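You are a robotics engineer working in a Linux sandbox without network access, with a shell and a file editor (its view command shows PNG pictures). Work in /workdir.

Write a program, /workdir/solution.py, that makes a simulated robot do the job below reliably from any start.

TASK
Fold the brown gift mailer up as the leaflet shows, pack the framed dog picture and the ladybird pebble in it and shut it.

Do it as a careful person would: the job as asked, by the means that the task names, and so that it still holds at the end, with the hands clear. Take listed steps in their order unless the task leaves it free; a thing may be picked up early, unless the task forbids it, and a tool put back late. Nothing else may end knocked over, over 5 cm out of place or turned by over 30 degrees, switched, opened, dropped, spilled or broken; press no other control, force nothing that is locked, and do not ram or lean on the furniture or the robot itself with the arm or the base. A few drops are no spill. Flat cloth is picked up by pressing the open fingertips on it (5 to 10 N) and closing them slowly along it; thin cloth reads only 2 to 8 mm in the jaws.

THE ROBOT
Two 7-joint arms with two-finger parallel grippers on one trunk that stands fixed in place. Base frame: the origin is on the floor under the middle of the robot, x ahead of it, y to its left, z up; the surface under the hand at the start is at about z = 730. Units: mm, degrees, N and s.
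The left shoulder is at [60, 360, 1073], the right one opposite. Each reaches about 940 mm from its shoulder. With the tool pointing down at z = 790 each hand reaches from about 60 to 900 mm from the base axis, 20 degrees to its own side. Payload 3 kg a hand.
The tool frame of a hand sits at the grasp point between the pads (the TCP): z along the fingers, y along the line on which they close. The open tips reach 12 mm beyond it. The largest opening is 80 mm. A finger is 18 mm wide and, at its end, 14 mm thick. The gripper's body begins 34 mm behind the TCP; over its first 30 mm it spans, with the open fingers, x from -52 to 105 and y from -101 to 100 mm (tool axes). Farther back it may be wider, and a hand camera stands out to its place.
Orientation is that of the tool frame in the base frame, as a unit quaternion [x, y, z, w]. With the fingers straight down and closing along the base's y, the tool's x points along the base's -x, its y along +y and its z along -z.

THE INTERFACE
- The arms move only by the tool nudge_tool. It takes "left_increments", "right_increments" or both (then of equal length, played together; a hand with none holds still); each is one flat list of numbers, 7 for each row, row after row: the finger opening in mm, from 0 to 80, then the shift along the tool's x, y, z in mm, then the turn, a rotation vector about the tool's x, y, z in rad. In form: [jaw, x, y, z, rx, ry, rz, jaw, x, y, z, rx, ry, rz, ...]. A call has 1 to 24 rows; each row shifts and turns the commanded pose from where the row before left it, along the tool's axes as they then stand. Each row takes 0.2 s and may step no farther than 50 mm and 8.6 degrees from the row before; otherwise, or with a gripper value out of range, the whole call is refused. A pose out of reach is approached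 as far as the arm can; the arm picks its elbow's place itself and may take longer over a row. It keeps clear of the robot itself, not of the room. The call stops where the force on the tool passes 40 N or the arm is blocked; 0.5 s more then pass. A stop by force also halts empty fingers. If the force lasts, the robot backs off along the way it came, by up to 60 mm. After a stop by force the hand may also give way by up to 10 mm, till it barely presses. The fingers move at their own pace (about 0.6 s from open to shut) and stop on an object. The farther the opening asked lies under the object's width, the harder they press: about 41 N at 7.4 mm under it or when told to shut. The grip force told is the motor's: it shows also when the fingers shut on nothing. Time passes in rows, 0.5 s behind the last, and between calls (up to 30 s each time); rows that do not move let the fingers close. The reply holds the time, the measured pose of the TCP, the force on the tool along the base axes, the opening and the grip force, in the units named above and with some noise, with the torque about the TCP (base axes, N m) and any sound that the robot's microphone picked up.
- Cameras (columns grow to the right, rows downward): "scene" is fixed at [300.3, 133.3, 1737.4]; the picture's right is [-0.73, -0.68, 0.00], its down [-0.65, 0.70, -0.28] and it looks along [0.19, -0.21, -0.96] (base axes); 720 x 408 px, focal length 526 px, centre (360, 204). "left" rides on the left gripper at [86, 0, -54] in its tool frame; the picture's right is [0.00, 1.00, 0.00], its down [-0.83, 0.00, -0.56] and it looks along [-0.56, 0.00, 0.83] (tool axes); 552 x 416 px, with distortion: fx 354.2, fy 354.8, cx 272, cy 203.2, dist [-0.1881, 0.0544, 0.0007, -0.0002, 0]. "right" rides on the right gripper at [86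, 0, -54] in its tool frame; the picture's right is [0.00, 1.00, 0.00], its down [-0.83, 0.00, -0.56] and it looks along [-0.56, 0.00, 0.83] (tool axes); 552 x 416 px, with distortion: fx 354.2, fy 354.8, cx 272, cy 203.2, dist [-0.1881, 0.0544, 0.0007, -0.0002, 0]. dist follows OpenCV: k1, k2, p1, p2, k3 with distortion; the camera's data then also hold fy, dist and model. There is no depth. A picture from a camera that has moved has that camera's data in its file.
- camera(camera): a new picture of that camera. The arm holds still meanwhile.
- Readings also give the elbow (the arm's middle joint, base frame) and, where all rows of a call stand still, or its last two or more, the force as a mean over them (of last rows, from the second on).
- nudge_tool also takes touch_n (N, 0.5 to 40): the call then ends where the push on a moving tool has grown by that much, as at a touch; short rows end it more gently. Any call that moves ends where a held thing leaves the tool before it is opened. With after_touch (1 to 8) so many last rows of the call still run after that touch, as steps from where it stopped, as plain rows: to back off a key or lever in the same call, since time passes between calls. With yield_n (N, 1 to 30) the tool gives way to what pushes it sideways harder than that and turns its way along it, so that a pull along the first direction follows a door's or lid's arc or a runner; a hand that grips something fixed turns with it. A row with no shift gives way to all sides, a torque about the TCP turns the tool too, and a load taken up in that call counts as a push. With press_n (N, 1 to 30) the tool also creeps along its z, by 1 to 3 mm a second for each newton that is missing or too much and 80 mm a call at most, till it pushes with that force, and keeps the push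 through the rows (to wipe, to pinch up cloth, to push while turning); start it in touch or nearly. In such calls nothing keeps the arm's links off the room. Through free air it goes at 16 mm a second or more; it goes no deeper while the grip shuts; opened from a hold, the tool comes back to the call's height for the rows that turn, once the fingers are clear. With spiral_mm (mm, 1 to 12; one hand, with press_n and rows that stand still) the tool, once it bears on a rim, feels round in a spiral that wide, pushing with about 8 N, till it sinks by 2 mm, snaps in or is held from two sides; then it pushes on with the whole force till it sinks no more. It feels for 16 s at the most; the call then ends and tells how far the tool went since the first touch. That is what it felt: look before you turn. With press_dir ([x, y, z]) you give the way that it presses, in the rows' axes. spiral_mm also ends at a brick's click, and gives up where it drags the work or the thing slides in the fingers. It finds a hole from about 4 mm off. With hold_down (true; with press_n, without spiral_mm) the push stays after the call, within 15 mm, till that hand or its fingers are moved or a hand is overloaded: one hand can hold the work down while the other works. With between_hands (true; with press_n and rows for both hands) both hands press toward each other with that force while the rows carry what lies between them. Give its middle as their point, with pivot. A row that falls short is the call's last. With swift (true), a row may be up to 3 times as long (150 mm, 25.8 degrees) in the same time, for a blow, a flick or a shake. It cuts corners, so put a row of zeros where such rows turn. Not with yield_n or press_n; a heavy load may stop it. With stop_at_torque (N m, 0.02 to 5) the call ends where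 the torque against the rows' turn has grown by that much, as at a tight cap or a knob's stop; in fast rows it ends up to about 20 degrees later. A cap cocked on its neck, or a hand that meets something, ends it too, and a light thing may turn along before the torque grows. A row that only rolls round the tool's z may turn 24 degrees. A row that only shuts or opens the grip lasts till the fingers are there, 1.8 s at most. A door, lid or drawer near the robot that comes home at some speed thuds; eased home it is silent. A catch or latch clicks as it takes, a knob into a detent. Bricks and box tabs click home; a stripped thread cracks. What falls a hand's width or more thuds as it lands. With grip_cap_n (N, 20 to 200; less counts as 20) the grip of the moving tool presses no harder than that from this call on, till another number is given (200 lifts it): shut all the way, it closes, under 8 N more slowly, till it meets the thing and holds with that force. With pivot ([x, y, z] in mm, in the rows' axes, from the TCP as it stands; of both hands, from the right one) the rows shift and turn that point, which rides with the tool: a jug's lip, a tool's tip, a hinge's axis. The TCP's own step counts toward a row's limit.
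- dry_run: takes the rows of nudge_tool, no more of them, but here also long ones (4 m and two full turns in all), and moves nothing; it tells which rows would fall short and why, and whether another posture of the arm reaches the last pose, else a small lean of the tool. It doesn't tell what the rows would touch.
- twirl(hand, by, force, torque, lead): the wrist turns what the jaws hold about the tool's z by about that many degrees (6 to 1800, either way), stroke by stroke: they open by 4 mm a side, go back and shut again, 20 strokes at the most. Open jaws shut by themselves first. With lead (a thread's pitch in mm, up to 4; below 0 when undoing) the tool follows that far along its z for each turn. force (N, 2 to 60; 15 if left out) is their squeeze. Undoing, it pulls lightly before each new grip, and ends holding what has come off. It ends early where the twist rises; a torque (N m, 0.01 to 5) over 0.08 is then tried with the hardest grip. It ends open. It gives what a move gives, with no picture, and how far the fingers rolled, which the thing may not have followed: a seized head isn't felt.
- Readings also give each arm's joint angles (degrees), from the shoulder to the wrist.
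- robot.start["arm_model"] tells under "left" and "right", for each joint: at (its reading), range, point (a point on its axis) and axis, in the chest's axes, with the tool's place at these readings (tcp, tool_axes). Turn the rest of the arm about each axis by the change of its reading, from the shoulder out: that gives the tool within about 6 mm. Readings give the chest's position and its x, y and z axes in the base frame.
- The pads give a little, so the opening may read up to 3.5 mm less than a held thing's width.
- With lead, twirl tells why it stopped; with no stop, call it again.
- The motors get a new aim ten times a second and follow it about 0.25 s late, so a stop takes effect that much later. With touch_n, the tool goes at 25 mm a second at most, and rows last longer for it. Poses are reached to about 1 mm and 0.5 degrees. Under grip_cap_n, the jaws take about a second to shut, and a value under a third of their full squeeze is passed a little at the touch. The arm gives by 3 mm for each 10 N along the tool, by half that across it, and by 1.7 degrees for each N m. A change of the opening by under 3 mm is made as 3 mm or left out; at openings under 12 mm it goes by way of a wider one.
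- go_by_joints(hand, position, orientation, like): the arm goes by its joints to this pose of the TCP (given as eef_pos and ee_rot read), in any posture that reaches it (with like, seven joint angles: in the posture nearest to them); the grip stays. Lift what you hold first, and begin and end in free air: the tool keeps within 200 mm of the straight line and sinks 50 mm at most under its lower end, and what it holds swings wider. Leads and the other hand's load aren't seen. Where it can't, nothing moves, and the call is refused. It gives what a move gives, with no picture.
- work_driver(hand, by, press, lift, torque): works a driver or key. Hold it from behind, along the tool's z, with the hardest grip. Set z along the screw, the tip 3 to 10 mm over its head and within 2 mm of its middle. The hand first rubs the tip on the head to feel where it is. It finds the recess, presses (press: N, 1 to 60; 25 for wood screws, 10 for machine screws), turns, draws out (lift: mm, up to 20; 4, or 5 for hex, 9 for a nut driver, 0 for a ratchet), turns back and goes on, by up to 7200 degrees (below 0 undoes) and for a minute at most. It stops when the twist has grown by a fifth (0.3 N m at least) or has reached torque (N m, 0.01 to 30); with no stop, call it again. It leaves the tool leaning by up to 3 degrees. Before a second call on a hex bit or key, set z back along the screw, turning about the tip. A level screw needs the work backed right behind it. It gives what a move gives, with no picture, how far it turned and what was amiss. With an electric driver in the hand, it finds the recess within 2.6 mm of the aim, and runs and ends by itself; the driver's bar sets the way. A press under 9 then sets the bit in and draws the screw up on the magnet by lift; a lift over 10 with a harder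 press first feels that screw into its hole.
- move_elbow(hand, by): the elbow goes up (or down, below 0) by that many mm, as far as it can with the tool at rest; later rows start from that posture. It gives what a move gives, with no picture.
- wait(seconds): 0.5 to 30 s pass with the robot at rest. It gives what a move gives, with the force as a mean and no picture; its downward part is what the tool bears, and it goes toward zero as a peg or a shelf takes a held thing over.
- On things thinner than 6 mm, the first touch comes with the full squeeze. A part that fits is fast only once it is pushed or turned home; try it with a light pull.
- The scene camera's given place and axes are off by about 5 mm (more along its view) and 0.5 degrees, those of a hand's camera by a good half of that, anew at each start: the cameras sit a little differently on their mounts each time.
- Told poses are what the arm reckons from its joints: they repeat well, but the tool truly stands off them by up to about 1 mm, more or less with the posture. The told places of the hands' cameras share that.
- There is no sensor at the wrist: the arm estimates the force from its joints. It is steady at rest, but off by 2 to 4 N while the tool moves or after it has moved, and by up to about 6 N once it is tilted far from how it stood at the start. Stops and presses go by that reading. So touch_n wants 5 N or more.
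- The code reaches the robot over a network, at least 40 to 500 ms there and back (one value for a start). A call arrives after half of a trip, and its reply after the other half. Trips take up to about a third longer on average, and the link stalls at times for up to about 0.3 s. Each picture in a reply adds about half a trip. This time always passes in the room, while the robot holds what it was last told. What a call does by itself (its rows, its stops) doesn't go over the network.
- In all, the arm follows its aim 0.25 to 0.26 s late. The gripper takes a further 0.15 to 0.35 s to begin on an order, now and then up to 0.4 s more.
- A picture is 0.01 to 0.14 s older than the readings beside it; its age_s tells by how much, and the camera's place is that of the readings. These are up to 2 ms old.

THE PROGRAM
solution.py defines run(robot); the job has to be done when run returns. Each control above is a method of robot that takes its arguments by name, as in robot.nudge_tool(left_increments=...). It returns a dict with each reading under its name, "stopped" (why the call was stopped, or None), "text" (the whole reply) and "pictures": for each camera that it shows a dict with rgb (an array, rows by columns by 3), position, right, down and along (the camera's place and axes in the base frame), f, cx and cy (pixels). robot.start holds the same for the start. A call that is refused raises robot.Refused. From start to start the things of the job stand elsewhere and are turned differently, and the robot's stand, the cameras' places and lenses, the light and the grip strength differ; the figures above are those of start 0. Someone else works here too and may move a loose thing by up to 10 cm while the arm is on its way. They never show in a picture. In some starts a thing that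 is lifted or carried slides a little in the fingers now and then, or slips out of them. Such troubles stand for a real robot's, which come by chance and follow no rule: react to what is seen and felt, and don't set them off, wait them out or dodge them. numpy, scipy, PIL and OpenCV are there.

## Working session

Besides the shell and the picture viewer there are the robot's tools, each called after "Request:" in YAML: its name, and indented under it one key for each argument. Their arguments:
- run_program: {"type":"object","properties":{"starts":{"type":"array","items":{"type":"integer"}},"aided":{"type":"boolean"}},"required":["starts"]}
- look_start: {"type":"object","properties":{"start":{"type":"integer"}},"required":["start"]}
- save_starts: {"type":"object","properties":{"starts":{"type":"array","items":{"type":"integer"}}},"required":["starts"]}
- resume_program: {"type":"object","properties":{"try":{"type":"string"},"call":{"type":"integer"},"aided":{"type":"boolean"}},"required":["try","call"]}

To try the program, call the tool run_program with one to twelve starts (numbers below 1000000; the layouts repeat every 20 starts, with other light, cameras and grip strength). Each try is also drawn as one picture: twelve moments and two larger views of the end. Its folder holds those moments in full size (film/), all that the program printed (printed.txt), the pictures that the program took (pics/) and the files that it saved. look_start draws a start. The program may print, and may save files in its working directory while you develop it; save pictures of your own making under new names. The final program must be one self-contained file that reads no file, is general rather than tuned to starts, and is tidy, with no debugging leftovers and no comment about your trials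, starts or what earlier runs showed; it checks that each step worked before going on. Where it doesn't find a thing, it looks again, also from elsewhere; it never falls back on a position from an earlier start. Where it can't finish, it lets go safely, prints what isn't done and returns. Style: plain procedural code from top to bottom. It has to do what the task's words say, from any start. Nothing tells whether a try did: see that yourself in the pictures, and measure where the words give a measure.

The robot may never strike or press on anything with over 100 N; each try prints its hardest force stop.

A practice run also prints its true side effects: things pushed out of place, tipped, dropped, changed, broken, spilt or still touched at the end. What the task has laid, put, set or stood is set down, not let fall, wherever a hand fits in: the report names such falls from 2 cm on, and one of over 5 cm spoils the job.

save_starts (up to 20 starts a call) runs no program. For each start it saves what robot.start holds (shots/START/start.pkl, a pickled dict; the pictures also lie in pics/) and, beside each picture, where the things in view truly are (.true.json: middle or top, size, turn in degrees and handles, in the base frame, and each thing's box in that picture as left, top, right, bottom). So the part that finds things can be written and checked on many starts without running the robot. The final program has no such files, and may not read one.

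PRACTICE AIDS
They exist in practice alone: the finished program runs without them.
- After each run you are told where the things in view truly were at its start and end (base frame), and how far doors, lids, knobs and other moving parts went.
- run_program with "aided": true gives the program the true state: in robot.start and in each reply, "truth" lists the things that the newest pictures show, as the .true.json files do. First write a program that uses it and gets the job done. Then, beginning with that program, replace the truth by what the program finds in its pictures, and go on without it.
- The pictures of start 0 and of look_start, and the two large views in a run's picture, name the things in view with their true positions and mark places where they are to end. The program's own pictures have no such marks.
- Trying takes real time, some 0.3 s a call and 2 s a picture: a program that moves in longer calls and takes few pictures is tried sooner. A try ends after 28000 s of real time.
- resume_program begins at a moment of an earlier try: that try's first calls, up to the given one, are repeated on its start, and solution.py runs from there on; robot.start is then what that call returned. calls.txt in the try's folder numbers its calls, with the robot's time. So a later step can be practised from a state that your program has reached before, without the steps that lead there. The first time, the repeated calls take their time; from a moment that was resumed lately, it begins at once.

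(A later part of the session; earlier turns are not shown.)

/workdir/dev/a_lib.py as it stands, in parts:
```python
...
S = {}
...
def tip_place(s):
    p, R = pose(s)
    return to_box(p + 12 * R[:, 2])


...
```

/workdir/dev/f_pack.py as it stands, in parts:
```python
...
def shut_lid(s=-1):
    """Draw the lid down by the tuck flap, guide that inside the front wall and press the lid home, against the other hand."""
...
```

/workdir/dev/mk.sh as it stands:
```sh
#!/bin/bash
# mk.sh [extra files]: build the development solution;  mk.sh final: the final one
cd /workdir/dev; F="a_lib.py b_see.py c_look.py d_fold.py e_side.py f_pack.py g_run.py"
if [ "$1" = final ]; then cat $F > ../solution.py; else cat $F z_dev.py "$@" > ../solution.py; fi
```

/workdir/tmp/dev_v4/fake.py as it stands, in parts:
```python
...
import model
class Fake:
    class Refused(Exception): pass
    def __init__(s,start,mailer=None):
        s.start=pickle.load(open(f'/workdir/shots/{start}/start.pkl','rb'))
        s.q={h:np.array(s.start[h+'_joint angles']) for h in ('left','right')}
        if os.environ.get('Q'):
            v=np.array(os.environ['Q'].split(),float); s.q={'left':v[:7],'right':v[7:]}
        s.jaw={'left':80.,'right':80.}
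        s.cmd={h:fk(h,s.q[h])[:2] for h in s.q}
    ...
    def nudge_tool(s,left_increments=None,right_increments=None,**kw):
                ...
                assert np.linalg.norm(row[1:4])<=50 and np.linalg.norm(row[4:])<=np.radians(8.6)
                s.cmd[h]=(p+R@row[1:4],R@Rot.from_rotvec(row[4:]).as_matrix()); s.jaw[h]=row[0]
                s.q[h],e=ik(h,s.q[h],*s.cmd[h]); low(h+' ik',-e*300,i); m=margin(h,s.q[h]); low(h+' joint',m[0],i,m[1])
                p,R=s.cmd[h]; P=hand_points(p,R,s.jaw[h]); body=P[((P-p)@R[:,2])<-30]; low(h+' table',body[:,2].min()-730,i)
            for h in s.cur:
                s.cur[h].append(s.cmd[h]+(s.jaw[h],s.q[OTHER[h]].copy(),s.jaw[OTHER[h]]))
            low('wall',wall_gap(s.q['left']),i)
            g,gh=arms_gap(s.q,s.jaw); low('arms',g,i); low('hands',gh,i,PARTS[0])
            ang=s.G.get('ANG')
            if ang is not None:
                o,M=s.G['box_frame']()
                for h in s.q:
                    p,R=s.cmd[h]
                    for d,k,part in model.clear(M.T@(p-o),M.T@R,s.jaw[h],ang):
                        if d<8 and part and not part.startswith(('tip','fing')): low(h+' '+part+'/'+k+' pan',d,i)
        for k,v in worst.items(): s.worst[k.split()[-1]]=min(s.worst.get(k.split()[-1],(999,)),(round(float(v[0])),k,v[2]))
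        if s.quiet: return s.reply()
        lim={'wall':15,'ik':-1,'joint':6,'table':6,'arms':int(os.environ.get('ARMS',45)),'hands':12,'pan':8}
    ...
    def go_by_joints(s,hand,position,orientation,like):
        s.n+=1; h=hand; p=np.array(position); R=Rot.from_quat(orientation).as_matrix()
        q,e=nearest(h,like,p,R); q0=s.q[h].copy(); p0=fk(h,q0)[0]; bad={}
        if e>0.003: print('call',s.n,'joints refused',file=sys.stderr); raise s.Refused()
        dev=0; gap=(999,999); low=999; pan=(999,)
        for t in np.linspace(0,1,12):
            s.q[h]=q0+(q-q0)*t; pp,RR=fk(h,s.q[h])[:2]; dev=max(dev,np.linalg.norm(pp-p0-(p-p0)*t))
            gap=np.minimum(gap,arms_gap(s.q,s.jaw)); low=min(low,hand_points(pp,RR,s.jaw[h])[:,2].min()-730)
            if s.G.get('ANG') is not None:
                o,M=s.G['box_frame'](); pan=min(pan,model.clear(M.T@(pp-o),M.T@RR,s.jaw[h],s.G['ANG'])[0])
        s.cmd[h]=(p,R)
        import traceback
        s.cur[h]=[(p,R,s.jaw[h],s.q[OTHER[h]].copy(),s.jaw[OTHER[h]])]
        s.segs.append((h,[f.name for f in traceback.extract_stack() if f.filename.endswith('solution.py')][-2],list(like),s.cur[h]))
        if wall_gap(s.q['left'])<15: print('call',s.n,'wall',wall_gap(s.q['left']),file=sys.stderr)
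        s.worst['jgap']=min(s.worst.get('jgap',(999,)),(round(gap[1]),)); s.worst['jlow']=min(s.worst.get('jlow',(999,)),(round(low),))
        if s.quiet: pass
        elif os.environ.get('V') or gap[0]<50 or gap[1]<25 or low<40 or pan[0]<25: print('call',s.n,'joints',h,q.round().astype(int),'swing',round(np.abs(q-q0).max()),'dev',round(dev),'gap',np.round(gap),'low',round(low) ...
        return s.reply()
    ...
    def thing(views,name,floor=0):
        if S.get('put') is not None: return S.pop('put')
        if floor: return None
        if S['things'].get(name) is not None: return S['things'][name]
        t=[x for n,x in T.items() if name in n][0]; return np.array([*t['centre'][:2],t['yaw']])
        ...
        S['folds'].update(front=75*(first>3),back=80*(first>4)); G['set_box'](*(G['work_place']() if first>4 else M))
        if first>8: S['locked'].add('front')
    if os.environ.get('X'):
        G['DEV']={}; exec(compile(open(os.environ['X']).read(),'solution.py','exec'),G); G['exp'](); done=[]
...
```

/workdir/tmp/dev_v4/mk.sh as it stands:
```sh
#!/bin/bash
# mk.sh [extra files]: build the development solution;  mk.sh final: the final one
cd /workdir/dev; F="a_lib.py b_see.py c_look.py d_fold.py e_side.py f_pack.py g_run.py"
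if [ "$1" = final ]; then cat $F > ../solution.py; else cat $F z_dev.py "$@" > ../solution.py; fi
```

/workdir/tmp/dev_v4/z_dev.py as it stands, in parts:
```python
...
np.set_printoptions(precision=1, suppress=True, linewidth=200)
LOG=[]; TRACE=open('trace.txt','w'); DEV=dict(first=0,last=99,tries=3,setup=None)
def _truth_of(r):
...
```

```bash
cd /workdir/dev; python3 - <<'EOF'
s=open('fake.py').read()
s=s.replace("            ang=s.G.get('ANG')\n","            ang=angles(s.G)\n").replace("            if s.G.get('ANG') is not None:","            if angles(s.G) is not None:").replace("s.jaw[h],s.G['ANG'])[0])","s.jaw[h],angles(s.G))[0])")
s=s.replace("class Fake:","""def angles(G):
    if not os.environ.get('PAN'): return G.get('ANG')
    f=G['S']['folds']; a={k:f[k] for k in ('front','back','lid','tuck')}
    for n,c in (('right','R'),('left','L')):
        a.update({'fear'+c:f[n+' front ear'],'bear'+c:f[n+' back ear'],**{k+c:f[n+' '+k] for k in ('outer','top','inner','wing')}})
    return a
class Fake:""")
s=s.replace("        if first>8: S['locked'].add('front')\n","""        if first>7: S['folds'].update({h+e:92. for h in ('left','right') for e in (' front ear',' back ear')})
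        for st,h in ((8,'left'),(9,'right')):
            if first>st:
                w=dict.fromkeys([h+' outer',h+' top',h+' inner',h+' front ear',h+' back ear','front','back'],89.5); S['folds'].update(w,lid=6); S['locked'].update(w)
        if first>12: S['folds']['tuck']=60
        if first>13: S['folds']['right wing']=95
        if first>14: S['folds']['left wing']=95
        if first>4 and sys.argv[2:5]: G['set_box'](*M)
""")
s=s.replace("        if floor: return None\n","        if floor: return np.r_[S['box'][:2],0] if S.get('inbox')==name else None\n")
open('fake.py','w').write(s)
EOF
(PAN=1 STEPS="9 10" python3 fake.py 13 470 90 -105 2>&1 | cut -c1-260 > /workdir/tmp/a.txt &); PAN=1 STEPS="15 15" python3 fake.py 13 2>&1 | cut -c1-260;  PAN=1 STEPS="11 11" python3 fake.py 13 400 -90 -70 2>&1 | cut -c1-260; sleep 30; cat /workdir/tmp/a.txt
```

```text
call 8 ['shut_lid:1283'] {'left body/tuck pan': (-18, 13, ''), 'left block/tuck pan': (-9, 13, '')} [36, 16, 13, 136, -8, 28, 26]
call 9 ['shut_lid:1284'] {'left body/tuck pan': (-10, 1, ''), 'left block/tuck pan': (-4, 1, '')} [6, 52, 25, 94, 20, 67, -177]
call 10 ['shut_lid:1286'] {'left body/tuck pan': (-10, 1, ''), 'left block/tuck pan': (-4, 1, ''), 'right block/lid pan': (6, 4, '')} [6, 50, 25, 99, 21, 65, -177]
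call 11 ['shut_lid:1287'] {'left body/tuck pan': (-18, 4, ''), 'left block/tuck pan': (-3, 2, ''), 'right block/lid pan': (6, 1, ''), 'left body/wingL pan': (-3, 7, ''), 'left wrist/tuck pan': (7, 7, ''), 'left body/front pan': (3, 24, ''), 'left body/topL pan
call 12 ['shut_lid:1287'] {'left body/front pan': (-2, 3, ''), 'left body/topL pan': (4, 3, ''), 'left body/innerL pan': (4, 3, ''), 'right block/lid pan': (6, 1, ''), 'left block/front pan': (7, 3, ''), 'left body/fearL pan': (7, 3, '')} [45, 29, 5, 136, -10,
call 13 ['shut_lid:1289'] {'left body/front pan': (0, 1, ''), 'left body/topL pan': (4, 1, ''), 'left body/innerL pan': (4, 1, ''), 'right block/lid pan': (6, 1, ''), 'left body/tuck pan': (3, 7, '')} [27, -11, -2, 160, -1, 30, 26]
start 13 calls 17 rows 89
call 4 ['fetch:1155', 'place_mailer:828'] {'right block/tuck pan': (7, 10, '')} [12, 6, 15, 157, -5, 18, 12]
call 8 ['fetch:1155', 'place_mailer:833'] {'right block/tuck pan': (7, 20, '')} [26, 0, 12, 146, 0, 34, 38]
call 9 joints right [ 24 -26  -7 147   5  56 -75] swing 113 dev 18 gap [175. 143.] low 170 (17.3, 'tuck', 'block')
call 20 ['pack:1171', 'lower_into_box:1131'] {'left block/tuck pan': (1, 2, ''), 'left block/lid pan': (2, 2, ''), 'left wrist/tuck pan': (5, 2, '')} [42, 19, 0, 138, 0, 23, 42]
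call 21 ['lower_into_box:1132', 'feel:196'] {'left block/tuck pan': (1, 1, ''), 'left block/lid pan': (2, 2, ''), 'left wrist/tuck pan': (2, 15, ''), 'left wrist/lid pan': (7, 15, ''), 'left body/innerL pan': (6, 15, ''), 'left body/topL pan': (6, 15, ''), 'le
call 22 ['pack:1179'] {'left wrist/tuck pan': (2, 1, ''), 'left block/lid pan': (2, 8, ''), 'left body/innerL pan': (6, 1, ''), 'left body/innerR pan': (6, 1, ''), 'left body/topL pan': (6, 1, ''), 'left body/topR pan': (6, 1, ''), 'left body/outerL pan': (6, 
start 13 calls 26 rows 127
call 4 ['place_mailer:828', 'grab_wall:801'] {'left block/tuck pan': (7, 11, '')} [17, 12, 7, 147, -4, 22, 12]
call 8 ['fold_side:1076', 'place_mailer:833'] {'left body/wingL pan': (-2, 1, ''), 'left block/wingL pan': (-12, 8, ''), 'left block/lid pan': (7, 14, '')} [34, 15, 4, 146, -3, 19, 40]
call 9 ['fold_side:1076', 'place_mailer:833'] {'left block/tuck pan': (7, 2, '')} [33, 0, 5, 146, 0, 34, 38]
call 10 joints left [ 24 -26  -7 147   5  56 -75] swing 113 dev 17 gap [168. 143.] low 170 (17.3, 'tuck', 'block')
call 12 ['fold_side:1077', 'hold_front:937'] {'left body/tuck pan': (3, 6, '')} [28, 1, 12, 156, -10, 20, -41]
call 13 joints left [  1   1  39 156 -12  20 -39] swing 28 dev 0 gap [231. 235.] low 122 (3.3, 'tuck', 'body')
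call 14 ['fold_side:1077', 'hold_front:939'] {'left body/tuck pan': (2, 3, ''), 'left body/lid pan': (3, 3, ''), 'left body/wingL pan': (4, 3, '')} [-18, 22, 57, 157, 18, -3, -73]
call 15 ['hold_front:940', 'confirm:593'] {'left body/tuck pan': (2, 1, ''), 'left body/lid pan': (3, 1, ''), 'left body/wingL pan': (4, 1, '')} [24, -26, -7, 147, 5, 56, -75]
call 16 ['fold_side:1077', 'hold_front:942'] {'left body/tuck pan': (2, 5, ''), 'left body/lid pan': (-4, 5, ''), 'left body/wingL pan': (-4, 5, '')} [-7, 30, 44, 153, 16, -9, -76]
call 17 ['fold_side:1077', 'hold_front:943'] {'left body/wingL pan': (-4, 1, ''), 'left body/lid pan': (-4, 1, ''), 'left body/tuck pan': (3, 1, '')} [-6, 31, 43, 153, 16, -10, -76]
call 18 ['hold_front:946', 'locate:580'] {'left body/lid pan': (-4, 1, ''), 'left body/wingL pan': (-4, 1, ''), 'left body/tuck pan': (4, 1, '')} [24, -26, -7, 147, 5, 56, -75]
call 20 ['fold_side:1079', 'raise_side:1031'] {'left body/lid pan': (-6, 4, ''), 'left body/wingL pan': (-6, 4, ''), 'left body/tuck pan': (-6, 4, '')} [-15, 23, 53, 155, 17, -3, -74] [17, 17, 3, 149, 86, 30, -63]
call 21 ['fold_side:1079', 'raise_side:1033'] {'left body/tuck pan': (-6, 1, ''), 'left body/lid pan': (-6, 1, ''), 'left body/wingL pan': (-6, 1, '')} [19, 20, 5, 146, 90, 28, -64]
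call 22 ['fold_side:1079', 'raise_side:1034'] {'left body/tuck pan': (-6, 1, ''), 'left body/lid pan': (-5, 1, ''), 'left body/wingL pan': (-5, 1, '')} [-6, 31, 43, 153, 16, -10, -76]
call 23 ['fold_side:1079', 'raise_side:1037'] {'left body/lid pan': (-4, 1, ''), 'left body/wingL pan': (-4, 1, ''), 'left body/tuck pan': (4, 1, ''), 'right block/tuck pan': (0, 14, '')} [39, 8, -1, 147, 11, 22, 27]
call 24 ['fold_side:1079', 'raise_side:1039'] {'left body/lid pan': (-4, 1, ''), 'left body/wingL pan': (-4, 1, ''), 'left body/tuck pan': (4, 1, '')} [14, 11, 6, 151, 81, 30, -56]
call 25 ['fold_side:1079', 'raise_side:1040'] {'left body/lid pan': (-4, 1, ''), 'left body/wingL pan': (-4, 1, ''), 'left body/tuck pan': (4, 1, '')} [12, -11, 3, 157, 58, 39, -33]
call 27 ['check_fold:601', 'locate:580'] {'left body/lid pan': (-4, 1, ''), 'left body/wingL pan': (-4, 1, ''), 'left body/tuck pan': (4, 1, '')} [24, -26, -7, 147, 5, 56, -75]
call 29 ['fold_side:1083', 'close_side:1055'] {'left body/lid pan': (-4, 1, ''), 'left body/wingL pan': (-4, 1, ''), 'left body/tuck pan': (4, 1, '')} [19, 14, -5, 153, 71, 22, -54]
call 30 ['fold_side:1083', 'close_side:1061'] {'left body/lid pan': (-4, 1, ''), 'left body/wingL pan': (-4, 1, ''), 'left body/tuck pan': (4, 1, ''), 'right block/wingR pan': (4, 22, ''), 'right block/lid pan': (3, 21, ''), 'right block/tuck pan': (2, 23, '')
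call 31 ['fold_side:1083', 'close_side:1061'] {'left body/lid pan': (-4, 1, ''), 'left body/wingL pan': (-4, 1, ''), 'left body/tuck pan': (4, 1, ''), 'right block/tuck pan': (2, 3, ''), 'right block/lid pan': (-7, 7, ''), 'right block/wingR pan': (-8, 7, ''),
call 32 ['fold_side:1083', 'close_side:1062'] {'left body/lid pan': (-4, 1, ''), 'left body/wingL pan': (-4, 1, ''), 'left body/tuck pan': (4, 1, ''), 'right body/innerR pan': (-15, 14, ''), 'right wrist/tuck pan': (-6, 1, ''), 'right block/wingR pan': (-6, 13
call 33 ['fold_side:1083', 'close_side:1062'] {'left body/lid pan': (-4, 1, ''), 'left body/wingL pan': (-4, 1, ''), 'left body/tuck pan': (4, 1, ''), 'right body/innerR pan': (-16, 5, ''), 'right block/lid pan': (-6, 1, ''), 'right block/wingR pan': (-6, 4, '
call 34 ['fold_side:1083', 'close_side:1064'] {'left body/lid pan': (-4, 1, ''), 'left body/wingL pan': (-4, 1, ''), 'left body/tuck pan': (4, 1, ''), 'right body/innerR pan': (-18, 14, ''), 'right block/lid pan': (-6, 1, ''), 'right block/wingR pan': (-6, 1, 
call 35 ['fold_side:1083', 'close_side:1067'] {'left body/lid pan': (-4, 1, ''), 'left body/wingL pan': (-4, 1, ''), 'left body/tuck pan': (4, 1, ''), 'right body/innerR pan': (-18, 5, ''), 'right block/lid pan': (-5, 4, ''), 'right block/wingR pan': (-5, 4, '
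call 36 ['fold_side:1087', 'drop_front:950'] {'left body/wingL pan': (-4, 1, ''), 'left body/lid pan': (-4, 1, ''), 'left body/tuck pan': (-2, 7, '')} [7, -9, 15, 161, 5, 28, -73]
call 49 ['pack:1171', 'lower_into_box:1131'] {'right block/tuck pan': (1, 2, ''), 'right block/lid pan': (2, 2, ''), 'right wrist/tuck pan': (5, 2, '')} [42, 19, 0, 137, 0, 24, 43]
call 50 ['lower_into_box:1132', 'feel:196'] {'right block/tuck pan': (1, 1, ''), 'right block/lid pan': (2, 2, ''), 'right wrist/tuck pan': (2, 16, ''), 'right wrist/lid pan': (7, 16, ''), 'right body/innerL pan': (3, 16, ''), 'right body/innerR pan': (3, 16, 
call 51 ['pack:1179'] {'right wrist/tuck pan': (2, 1, ''), 'right body/innerL pan': (3, 1, ''), 'right body/innerR pan': (3, 1, ''), 'right body/topL pan': (3, 1, ''), 'right body/topR pan': (3, 1, ''), 'right body/outerL pan': (4, 1, ''), 'right body/outerR p
start 13 calls 55 rows 330
```

```bash
cd /workdir/dev; cat > /workdir/tmp/x.py <<'EOF'
def exp():
    print({k:v for k,v in S['folds'].items() if v})
    _go=go
    def g(w,**k):
        _go(w,**k); print([(s,tip_place(s).round()) for s in w])
    globals()['go']=g
    shut_lid()
EOF
X=/workdir/tmp/x.py STEPS="15 15" python3 fake.py 13 2>&1 | cut -c1-400 | head -9; grep -n "first>" fake.py | cut -c1-150
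```

```text
{'front': 89.5, 'back': 89.5, 'lid': 6, 'tuck': 60, 'right front ear': 89.5, 'right back ear': 89.5, 'right outer': 89.5, 'right top': 89.5, 'right inner': 89.5, 'right wing': 95, 'left front ear': 89.5, 'left back ear': 89.5, 'left outer': 89.5, 'left top': 89.5, 'left inner': 89.5, 'left wing': 95}
[(1, array([225.,   0., 320.])), (-1, array([-225.,    0.,  320.]))]
[(-1, array([ 28.,  -7., 185.]))]
[(1, array([225.,   0., 320.]))]
[(-1, array([ 28., -55., 106.]))]
[(1, array([-3., 80., 37.]))]
[(1, array([-3., 60., 37.]))]
[(-1, array([ 28., -78.,  13.]))]
[(-1, array([-200.,  -40.,  160.]))]
107:        S['folds'].update(front=75*(first>3),back=80*(first>4)); G['set_box'](*(G['work_place']() if first>4 else M))
108:        if first>7: S['folds'].update({h+e:92. for h in ('left','right') for e in (' front ear',' back ear')})
110:            if first>st:
112:        if first>12: S['folds']['tuck']=60
113:        if first>13: S['folds']['right wing']=95
114:        if first>14: S['folds']['left wing']=95
115:        if first>4 and sys.argv[2:5]: G['set_box'](*M)
```

```bash
cd /workdir/dev; sed -i 's/DEV=dict(first=0,last=99,tries=3/DEV=dict(first=0,last=99,tries=4/' z_dev.py; ./mk.sh
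```

```text
(no output)
```

Request:
run_program:
  starts: [105,106,109,112]
  aided: true

```text
start 105: the program ran to its end; ended at 901 s after 410 calls; force stops 1, the hardest at 41 N; side effects: none; picture: runs/063_start105/film.png
truly, at the start (base frame, mm): brown gift mailer middle [438.0, 61.0, 731.0], turned -102.0 degrees; framed dog picture middle [524.0, -303.0, 738.0], turned -18.0 degrees; brown gift mailer inside top [442.0, 60.0, 733.0], turned -102.0 degrees; ladybird pebble middle [514.0, 340.0, 740.0], turned -74.0 degrees; brown gift mailer left inner wall middle [475.0, 235.0, 731.0], turned to -0.0 degrees (shut 90.0, open 0.0); brown gift mailer left wall top middle [469.0, 204.0, 731.0], turned to -0.0 degrees (shut 90.0, open 0.0); brown gift mailer left outer wall middle [462.0, 172.0, 731.0], turned to -0.0 degrees (shut 90.0, open 0.0); brown gift mailer left front ear middle [382.0, 178.0, 731.0], turned to -0.0 degrees (shut 90.0, open 0.0); brown gift mailer left back ear middle [537.0, 145.0, 731.0], turned to 0.0 degrees (shut 90.0, open 0.0); brown gift mailer front wall middle [359.0, 78.0, 731.0], turned to 0.0 degrees (shut 90.0, open 0.0); brown gift mailer left lid wing middle [615.0, 119.0, 731.0], turned to 0.0 degrees (shut 90.0, open 0.0); brown gift mailer right lid wing middle [576.0, -64.0, 731.0], turned to 0.0 degrees (shut 90.0, open 0.0); brown gift mailer right back ear middle [495.0, -56.0, 731.0], turned to 0.0 degrees (shut 90.0, open 0.0); brown gift mailer back wall middle [518.0, 44.0, 731.0], turned to -0.0 degrees (shut 90.0, open 0.0); brown gift mailer right inner wall middle [401.0, -113.0, 731.0], turned to -0.0 degrees (shut 90.0, open 0.0); brown gift mailer right wall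 top middle [408.0, -82.0, 731.0], turned to -0.0 degrees (shut 90.0, open 0.0)
truly, at the end (base frame, mm): brown gift mailer middle [467.0, 7.0, 731.0], turned -91.0 degrees; brown gift mailer left wall top middle [468.0, 88.0, 791.0], turned to 88.8 degrees (shut 90.0, open 0.0); brown gift mailer right wall top middle [465.0, -73.0, 791.0], turned to 88.5 degrees (shut 90.0, open 0.0); brown gift mailer left lid wing middle [469.0, 78.0, 768.0], turned to 94.1 degrees (shut 90.0, open 0.0); brown gift mailer left outer wall middle [469.0, 91.0, 761.0], turned to 89.5 degrees (shut 90.0, open 0.0); brown gift mailer right lid wing middle [466.0, -63.0, 768.0], turned to 95.3 degrees (shut 90.0, open 0.0); brown gift mailer right outer wall middle [465.0, -76.0, 761.0], turned to 89.5 degrees (shut 90.0, open 0.0); brown gift mailer left inner wall middle [468.0, 84.0, 762.0], turned to 90.5 degrees (shut 90.0, open 0.0); brown gift mailer right inner wall middle [465.0, -69.0, 762.0], turned to 90.8 degrees (shut 90.0, open 0.0); brown gift mailer lid middle [468.0, 7.0, 790.0], turned to 90.3 degrees (shut 90.0, open 0.0); brown gift mailer tuck flap middle [418.0, 8.0, 763.0], turned to 89.3 degrees (shut 90.0, open 0.0); brown gift mailer front wall middle [415.0, 8.0, 761.0], turned to 89.5 degrees (shut 90.0, open 0.0); brown gift mailer back wall middle [518.0, 6.0, 761.0], turned to 90.8 degrees (shut 90.0, open 0.0); teal painting smock middle [699.0, -317.0, 754.0], its own corners (two of the hem, then the upper outer ends) [[712.0, -221.0, 735.0], [787.0, -403.0, 733.0], [724.0, -360.0, 738.0], [644.0, -322.0, 733.0]], the middle of its top edge [765.0, -293.0, 731.0], 20% lying open; yellow painted t-shirt middle [696.0, 410.0, 762.0], its own corners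 (two of the hem, then the upper outer ends) [[617.0, 405.0, 731.0], [689.0, 414.0, 731.0], [745.0, 311.0, 731.0], [641.0, 486.0, 731.0]], the middle of its top edge [780.0, 387.0, 735.0], 20% lying open
truly, parts that move: brown gift mailer left inner wall turns from 90 (shut) to 0 (open) degrees: -0 at the start, -0 to 102.9 on the way, 90.5 at the end; brown gift mailer left wall top turns from 90 (shut) to 0 (open) degrees: -0 at the start, -0 to 99.2 on the way, 88.8 at the end; brown gift mailer left outer wall turns from 90 (shut) to 0 (open) degrees: -0 at the start, -0 to 90.5 on the way, 89.5 at the end; brown gift mailer left front ear turns from 90 (shut) to 0 (open) degrees: -0 at the start, -0 to 162.5 on the way, 89.4 at the end; brown gift mailer left back ear turns from 90 (shut) to 0 (open) degrees: 0 at the start, -45.5 to 160.5 on the way, 89.4 at the end; brown gift mailer front wall turns from 90 (shut) to 0 (open) degrees: 0 at the start, 0 to 132.4 on the way, 89.5 at the end; brown gift mailer left lid wing turns from 90 (shut) to 0 (open) degrees: 0 at the start, -0.5 to 163.7 on the way, 94.1 at the end; brown gift mailer right lid wing turns from 90 (shut) to 0 (open) degrees: 0 at the start, -10.3 to 165 on the way, 95.3 at the end
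TROUBLE 15 shut the lid call 381 stopped in row 9 (left hand): the force on the tool passed its limit at 41 N (the readings are from after the stop); the commanded ['shut_lid:1287']
END t 899.1

start 106: the program ran to its end; ended at 736 s after 372 calls; force stops 3, the hardest at 44 N; side effects: none; picture: runs/063_start106/film.png
truly, at the start (base frame, mm): brown gift mailer middle [524.0, -48.0, 731.0], turned -79.0 degrees; framed dog picture middle [671.0, -284.0, 738.0], turned -162.0 degrees; brown gift mailer inside top [528.0, -47.0, 733.0], turned -79.0 degrees; ladybird pebble middle [665.0, 275.0, 740.0], turned -77.0 degrees; brown gift mailer right inner wall middle [559.0, -222.0, 731.0], turned to -0.0 degrees (shut 90.0, open 0.0); brown gift mailer right front ear middle [466.0, -164.0, 731.0], turned to -0.0 degrees (shut 90.0, open 0.0); brown gift mailer right wall top middle [553.0, -191.0, 731.0], turned to -0.0 degrees (shut 90.0, open 0.0); brown gift mailer right outer wall middle [546.0, -158.0, 731.0], turned to -0.0 degrees (shut 90.0, open 0.0); brown gift mailer right back ear middle [622.0, -132.0, 731.0], turned to 0.0 degrees (shut 90.0, open 0.0); brown gift mailer front wall middle [445.0, -64.0, 731.0], turned to 0.0 degrees (shut 90.0, open 0.0); yellow painted t-shirt middle [846.0, 359.0, 762.0], its own corners (two of the hem, then the upper outer ends) [[767.0, 355.0, 731.0], [839.0, 363.0, 731.0], [895.0, 261.0, 731.0], [791.0, 436.0, 731.0]], the middle of its top edge [930.0, 337.0, 735.0], 20% lying open; brown gift mailer left lid wing middle [663.0, 76.0, 731.0], turned to 0.0 degrees (shut 90.0, open 0.0); brown gift mailer left inner wall middle [489.0, 127.0, 731.0], turned to -0.0 degrees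 (shut 90.0, open 0.0); brown gift mailer left back ear middle [582.0, 69.0, 731.0], turned to 0.0 degrees (shut 90.0, open 0.0); brown gift mailer left wall top middle [495.0, 95.0, 731.0], turned to -0.0 degrees (shut 90.0, open 0.0); brown gift mailer back wall middle [603.0, -32.0, 731.0], turned to -0.0 degrees (shut 90.0, open 0.0)
truly, at the end (base frame, mm): brown gift mailer middle [470.0, 0.0, 732.0], turned -90.0 degrees; framed dog picture middle [568.0, -395.0, 738.0], turned -180.0 degrees; brown gift mailer inside top [474.0, 0.0, 734.0], turned -90.0 degrees; ladybird pebble middle [571.0, 396.0, 740.0], turned -1.0 degrees; brown gift mailer tuck flap middle [568.0, -2.0, 911.0], turned to 1.2 degrees (shut 90.0, open 0.0); brown gift mailer left lid wing middle [550.0, 92.0, 839.0], turned to -0.2 degrees (shut 90.0, open 0.0); brown gift mailer right lid wing middle [549.0, -95.0, 837.0], turned to -0.2 degrees (shut 90.0, open 0.0); brown gift mailer right inner wall middle [470.0, -102.0, 803.0], turned to 63.7 degrees (shut 90.0, open 0.0); brown gift mailer right wall top middle [470.0, -122.0, 780.0], turned to 22.2 degrees (shut 90.0, open 0.0); brown gift mailer left wall top middle [470.0, 79.0, 792.0], turned to 89.8 degrees (shut 90.0, open 0.0); brown gift mailer lid middle [549.0, -2.0, 838.0], turned to 0.1 degrees (shut 90.0, open 0.0); brown gift mailer left outer wall middle [470.0, 83.0, 763.0], turned to 89.5 degrees (shut 90.0, open 0.0); brown gift mailer left front ear middle [441.0, 80.0, 762.0], turned to 89.4 degrees (shut 90.0, open 0.0); brown gift mailer right outer wall middle [470.0, -102.0, 754.0], turned to 50.9 degrees (shut 90.0, open 0.0); brown gift mailer left inner wall middle [470.0, 76.0, 764.0], turned to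 89.5 degrees (shut 90.0, open 0.0); brown gift mailer right front ear middle [440.0, -80.0, 760.0], turned to 90.0 degrees (shut 90.0, open 0.0)
truly, parts that move: brown gift mailer right inner wall turns from 90 (shut) to 0 (open) degrees: -0 at the start, -0 to 123.4 on the way, 63.7 at the end; brown gift mailer right front ear turns from 90 (shut) to 0 (open) degrees: -0 at the start, -0 to 166.1 on the way, 90 at the end; brown gift mailer right wall top turns from 90 (shut) to 0 (open) degrees: -0 at the start, -0.5 to 61.1 on the way, 22.2 at the end; brown gift mailer right outer wall turns from 90 (shut) to 0 (open) degrees: -0 at the start, -1.6 to 90.4 on the way, 50.9 at the end; brown gift mailer right back ear turns from 90 (shut) to 0 (open) degrees: 0 at the start, -45.7 to 162.3 on the way, 86.8 at the end; brown gift mailer front wall turns from 90 (shut) to 0 (open) degrees: 0 at the start, 0 to 129.8 on the way, 89.4 at the end; brown gift mailer left lid wing turns from 90 (shut) to 0 (open) degrees: 0 at the start, -0.3 to 0.3 on the way, -0.2 at the end; brown gift mailer left inner wall turns from 90 (shut) to 0 (open) degrees: -0 at the start, -0 to 103.2 on the way, 89.5 at the end
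TROUBLE 5 crease the back wall call 101 stopped in row 2 (right hand): the force on the tool passed its limit at 40 N (the readings are from after the stop); the commande ['crease_back:908', 'hold_side:856', 'bear_down:210', 'push:204']
TROUBLE 8 lock the left side call 205 stopped in row 10 (right hand): the force on the tool passed its limit at 40 N (the readings are from after the stop); the command ['fold_side:1079', 'raise_side:1034']
TROUBLE 9 lock the right side call 284 the tab of the right side did not click into its slot ['fold_side:1083', 'close_side:1069']
TROUBLE 9 lock the right side call 313 stopped in row 17 (right hand): the force on the tool passed its limit at 44 N (the readings are from after the stop); the command ['fold_side:1083', 'close_side:1061']
TROUBLE 9 lock the right side call 342 the mailer is not to be seen in the shape that it should have ['fold_side:1077', 'hold_front:946']
TROUBLE 9 lock the right side call 371 the mailer is not to be seen in the shape that it should have ['fold_side:1076', 'place_mailer:834']
GAVE UP

start 109: the program ran to its end; ended at 891 s after 392 calls; force stops 0; side effects: none; picture: runs/063_start109/film.png
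truly, at the start (base frame, mm): brown gift mailer middle [376.0, 27.0, 731.0], turned -112.0 degrees; framed dog picture middle [491.0, -339.0, 738.0], turned -28.0 degrees; brown gift mailer inside top [380.0, 25.0, 733.0], turned -112.0 degrees; ladybird pebble middle [512.0, 239.0, 740.0], turned -124.0 degrees; yellow painted t-shirt middle [696.0, 310.0, 762.0], its own corners (two of the hem, then the upper outer ends) [[617.0, 305.0, 731.0], [689.0, 314.0, 731.0], [745.0, 211.0, 731.0], [641.0, 386.0, 731.0]], the middle of its top edge [780.0, 287.0, 735.0], 20% lying open; brown gift mailer right lid wing middle [490.0, -120.0, 731.0], turned to 0.0 degrees (shut 90.0, open 0.0); brown gift mailer tuck flap middle [595.0, -62.0, 731.0], turned to -0.0 degrees (shut 90.0, open 0.0); brown gift mailer right back ear middle [412.0, -98.0, 731.0], turned to 0.0 degrees (shut 90.0, open 0.0); brown gift mailer lid middle [525.0, -33.0, 731.0], turned to -0.0 degrees (shut 90.0, open 0.0); mailer leaflet middle [798.0, -84.0, 863.0], turned -95.0 degrees; brown gift mailer left inner wall middle [443.0, 191.0, 731.0], turned to -0.0 degrees (shut 90.0, open 0.0); teal painting smock middle [699.0, -417.0, 754.0], its own corners (two of the hem, then the upper outer ends) [[712.0, -321.0, 735.0], [788.0, -503.0, 733.0], [724.0, -460.0, 738.0], [644.0, -422.0, 733.0]], the middle of its top edge [765.0, -393.0, 731.0], 20% lying open; brown gift mailer left wall top middle [431.0, 162.0, 731.0], turned to -0.0 degrees (shut 90.0, open 0.0); brown gift mailer back wall middle [451.0, -4.0, 731.0], turned to -0.0 degrees (shut 90.0, open 0.0); brown gift mailer left back ear middle [488.0, 92.0, 731.0], turned to 0.0 degrees (shut 90.0, open 0.0); brown gift mailer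 right inner wall middle [310.0, -138.0, 731.0], turned to -0.0 degrees (shut 90.0, open 0.0)
truly, at the end (base frame, mm): brown gift mailer left wall top middle [440.0, 79.0, 791.0], turned to 87.4 degrees (shut 90.0, open 0.0); brown gift mailer right wall top middle [442.0, -81.0, 791.0], turned to 89.1 degrees (shut 90.0, open 0.0); brown gift mailer left lid wing middle [441.0, 69.0, 768.0], turned to 95.1 degrees (shut 90.0, open 0.0); brown gift mailer left outer wall middle [440.0, 82.0, 761.0], turned to 89.5 degrees (shut 90.0, open 0.0); brown gift mailer right outer wall middle [442.0, -85.0, 761.0], turned to 89.5 degrees (shut 90.0, open 0.0); brown gift mailer right lid wing middle [442.0, -71.0, 768.0], turned to 95.6 degrees (shut 90.0, open 0.0); brown gift mailer left inner wall middle [440.0, 75.0, 762.0], turned to 91.9 degrees (shut 90.0, open 0.0); brown gift mailer right inner wall middle [442.0, -78.0, 762.0], turned to 90.2 degrees (shut 90.0, open 0.0); brown gift mailer lid middle [441.0, -1.0, 790.0], turned to 90.1 degrees (shut 90.0, open 0.0); brown gift mailer tuck flap middle [392.0, -2.0, 763.0], turned to 89.5 degrees (shut 90.0, open 0.0); brown gift mailer back wall middle [492.0, -1.0, 761.0], turned to 91.0 degrees (shut 90.0, open 0.0); brown gift mailer front wall middle [389.0, -2.0, 761.0], turned to 89.3 degrees (shut 90.0, open 0.0); yellow painted t-shirt middle [695.0, 308.0, 758.0], its own corners (two of the hem, then the upper outer ends) [[617.0, 305.0, 731.0], [689.0, 313.0, 731.0], [745.0, 211.0, 731.0], [641.0, 386.0, 731.0]], the middle of its top edge [780.0, 287.0, 735.0], 20% lying open; teal painting smock middle [699.0, -417.0, 754.0], its own corners (two of the hem, then the upper outer ends) [[712.0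, -321.0, 735.0], [788.0, -503.0, 733.0], [724.0, -460.0, 738.0], [644.0, -422.0, 733.0]], the middle of its top edge [765.0, -393.0, 731.0], 20% lying open
truly, parts that move: brown gift mailer right lid wing turns from 90 (shut) to 0 (open) degrees: 0 at the start, -10.6 to 165 on the way, 95.6 at the end; brown gift mailer tuck flap turns from 90 (shut) to 0 (open) degrees: -0 at the start, -3.6 to 108.1 on the way, 89.5 at the end; brown gift mailer right back ear turns from 90 (shut) to 0 (open) degrees: 0 at the start, -41.1 to 163.6 on the way, 89.5 at the end; brown gift mailer lid turns from 90 (shut) to 0 (open) degrees: -0 at the start, -1.2 to 90.1 on the way, 90.1 at the end; brown gift mailer left inner wall turns from 90 (shut) to 0 (open) degrees: -0 at the start, -0 to 111.8 on the way, 91.9 at the end; brown gift mailer left wall top turns from 90 (shut) to 0 (open) degrees: -0 at the start, -0 to 99.2 on the way, 87.4 at the end; brown gift mailer back wall turns from 90 (shut) to 0 (open) degrees: -0 at the start, -0.5 to 151.6 on the way, 91 at the end; brown gift mailer left back ear turns from 90 (shut) to 0 (open) degrees: 0 at the start, -41.1 to 156.5 on the way, 89.5 at the end
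END t 888.6

start 112: the program ran to its end; ended at 834 s after 423 calls; force stops 0; side effects: none; picture: runs/063_start112/film.png
truly, at the start (base frame, mm): brown gift mailer middle [448.0, -43.0, 731.0], turned 136.0 degrees; framed dog picture middle [543.0, -303.0, 738.0], turned -65.0 degrees; brown gift mailer inside top [445.0, -46.0, 733.0], turned 136.0 degrees; ladybird pebble middle [524.0, 272.0, 740.0], turned -81.0 degrees; brown gift mailer left lid wing middle [405.0, -224.0, 731.0], turned to 0.0 degrees (shut 90.0, open 0.0); brown gift mailer left back ear middle [467.0, -171.0, 731.0], turned to 0.0 degrees (shut 90.0, open 0.0); brown gift mailer right front ear middle [429.0, 85.0, 731.0], turned to -0.0 degrees (shut 90.0, open 0.0); brown gift mailer front wall middle [504.0, 15.0, 731.0], turned to 0.0 degrees (shut 90.0, open 0.0); brown gift mailer lid middle [337.0, -159.0, 731.0], turned to -0.0 degrees (shut 90.0, open 0.0); brown gift mailer left wall top middle [554.0, -144.0, 731.0], turned to -0.0 degrees (shut 90.0, open 0.0); brown gift mailer left inner wall middle [577.0, -166.0, 731.0], turned to -0.0 degrees (shut 90.0, open 0.0); brown gift mailer left outer wall middle [530.0, -121.0, 731.0], turned to -0.0 degrees (shut 90.0, open 0.0); brown gift mailer back wall middle [392.0, -102.0, 731.0], turned to -0.0 degrees (shut 90.0, open 0.0); brown gift mailer tuck flap middle [285.0, -214.0, 731.0], turned to -0.0 degrees (shut 90.0, open 0.0); brown gift mailer left front ear middle [577.0, -56.0, 731.0], turned to -0.0 degrees (shut 90.0, open 0.0); yellow painted t-shirt middle [746.0, 360.0, 762.0], its own corners (two of the hem, then the upper outer ends) [[667.0, 355.0, 731.0], [739.0, 364.0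, 731.0], [795.0, 261.0, 731.0], [691.0, 436.0, 731.0]], the middle of its top edge [830.0, 337.0, 735.0], 20% lying open
truly, at the end (base frame, mm): brown gift mailer right wall top middle [437.0, -83.0, 791.0], turned to 89.5 degrees (shut 90.0, open 0.0); brown gift mailer left wall top middle [439.0, 77.0, 791.0], turned to 89.2 degrees (shut 90.0, open 0.0); brown gift mailer right lid wing middle [438.0, -73.0, 768.0], turned to 95.1 degrees (shut 90.0, open 0.0); brown gift mailer right outer wall middle [437.0, -87.0, 761.0], turned to 89.5 degrees (shut 90.0, open 0.0); brown gift mailer left lid wing middle [440.0, 67.0, 768.0], turned to 94.8 degrees (shut 90.0, open 0.0); brown gift mailer left outer wall middle [439.0, 80.0, 761.0], turned to 89.5 degrees (shut 90.0, open 0.0); brown gift mailer right inner wall middle [437.0, -80.0, 762.0], turned to 89.8 degrees (shut 90.0, open 0.0); brown gift mailer left inner wall middle [439.0, 73.0, 762.0], turned to 90.1 degrees (shut 90.0, open 0.0); brown gift mailer lid middle [439.0, -3.0, 789.0], turned to 90.2 degrees (shut 90.0, open 0.0); brown gift mailer back wall middle [489.0, -4.0, 761.0], turned to 91.0 degrees (shut 90.0, open 0.0); brown gift mailer front wall middle [386.0, -3.0, 761.0], turned to 89.4 degrees (shut 90.0, open 0.0); yellow painted t-shirt middle [745.0, 359.0, 760.0], its own corners (two of the hem, then the upper outer ends) [[667.0, 355.0, 731.0], [739.0, 363.0, 731.0], [795.0, 261.0, 731.0], [691.0, 436.0, 731.0]], the middle of its top edge [830.0, 337.0, 735.0], 21% lying open
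truly, parts that move: brown gift mailer left lid wing turns from 90 (shut) to 0 (open) degrees: 0 at the start, -0.1 to 165 on the way, 94.8 at the end; brown gift mailer left back ear turns from 90 (shut) to 0 (open) degrees: 0 at the start, -33.6 to 163.4 on the way, 89.5 at the end; brown gift mailer right front ear turns from 90 (shut) to 0 (open) degrees: -0 at the start, -0 to 163.7 on the way, 89.4 at the end; brown gift mailer front wall turns from 90 (shut) to 0 (open) degrees: 0 at the start, 0 to 126.6 on the way, 89.4 at the end; brown gift mailer lid turns from 90 (shut) to 0 (open) degrees: -0 at the start, -0.5 to 90.2 on the way, 90.2 at the end; brown gift mailer left wall top turns from 90 (shut) to 0 (open) degrees: -0 at the start, -0 to 98.4 on the way, 89.2 at the end; brown gift mailer left inner wall turns from 90 (shut) to 0 (open) degrees: -0 at the start, -0 to 108.3 on the way, 90.1 at the end; brown gift mailer left outer wall turns from 90 (shut) to 0 (open) degrees: -0 at the start, -0 to 90.3 on the way, 89.5 at the end
TROUBLE 2 move the pebble aside call 24 the pebble is not gripped squarely ['set_aside:708', 'pick:664']
END t 833.3
```

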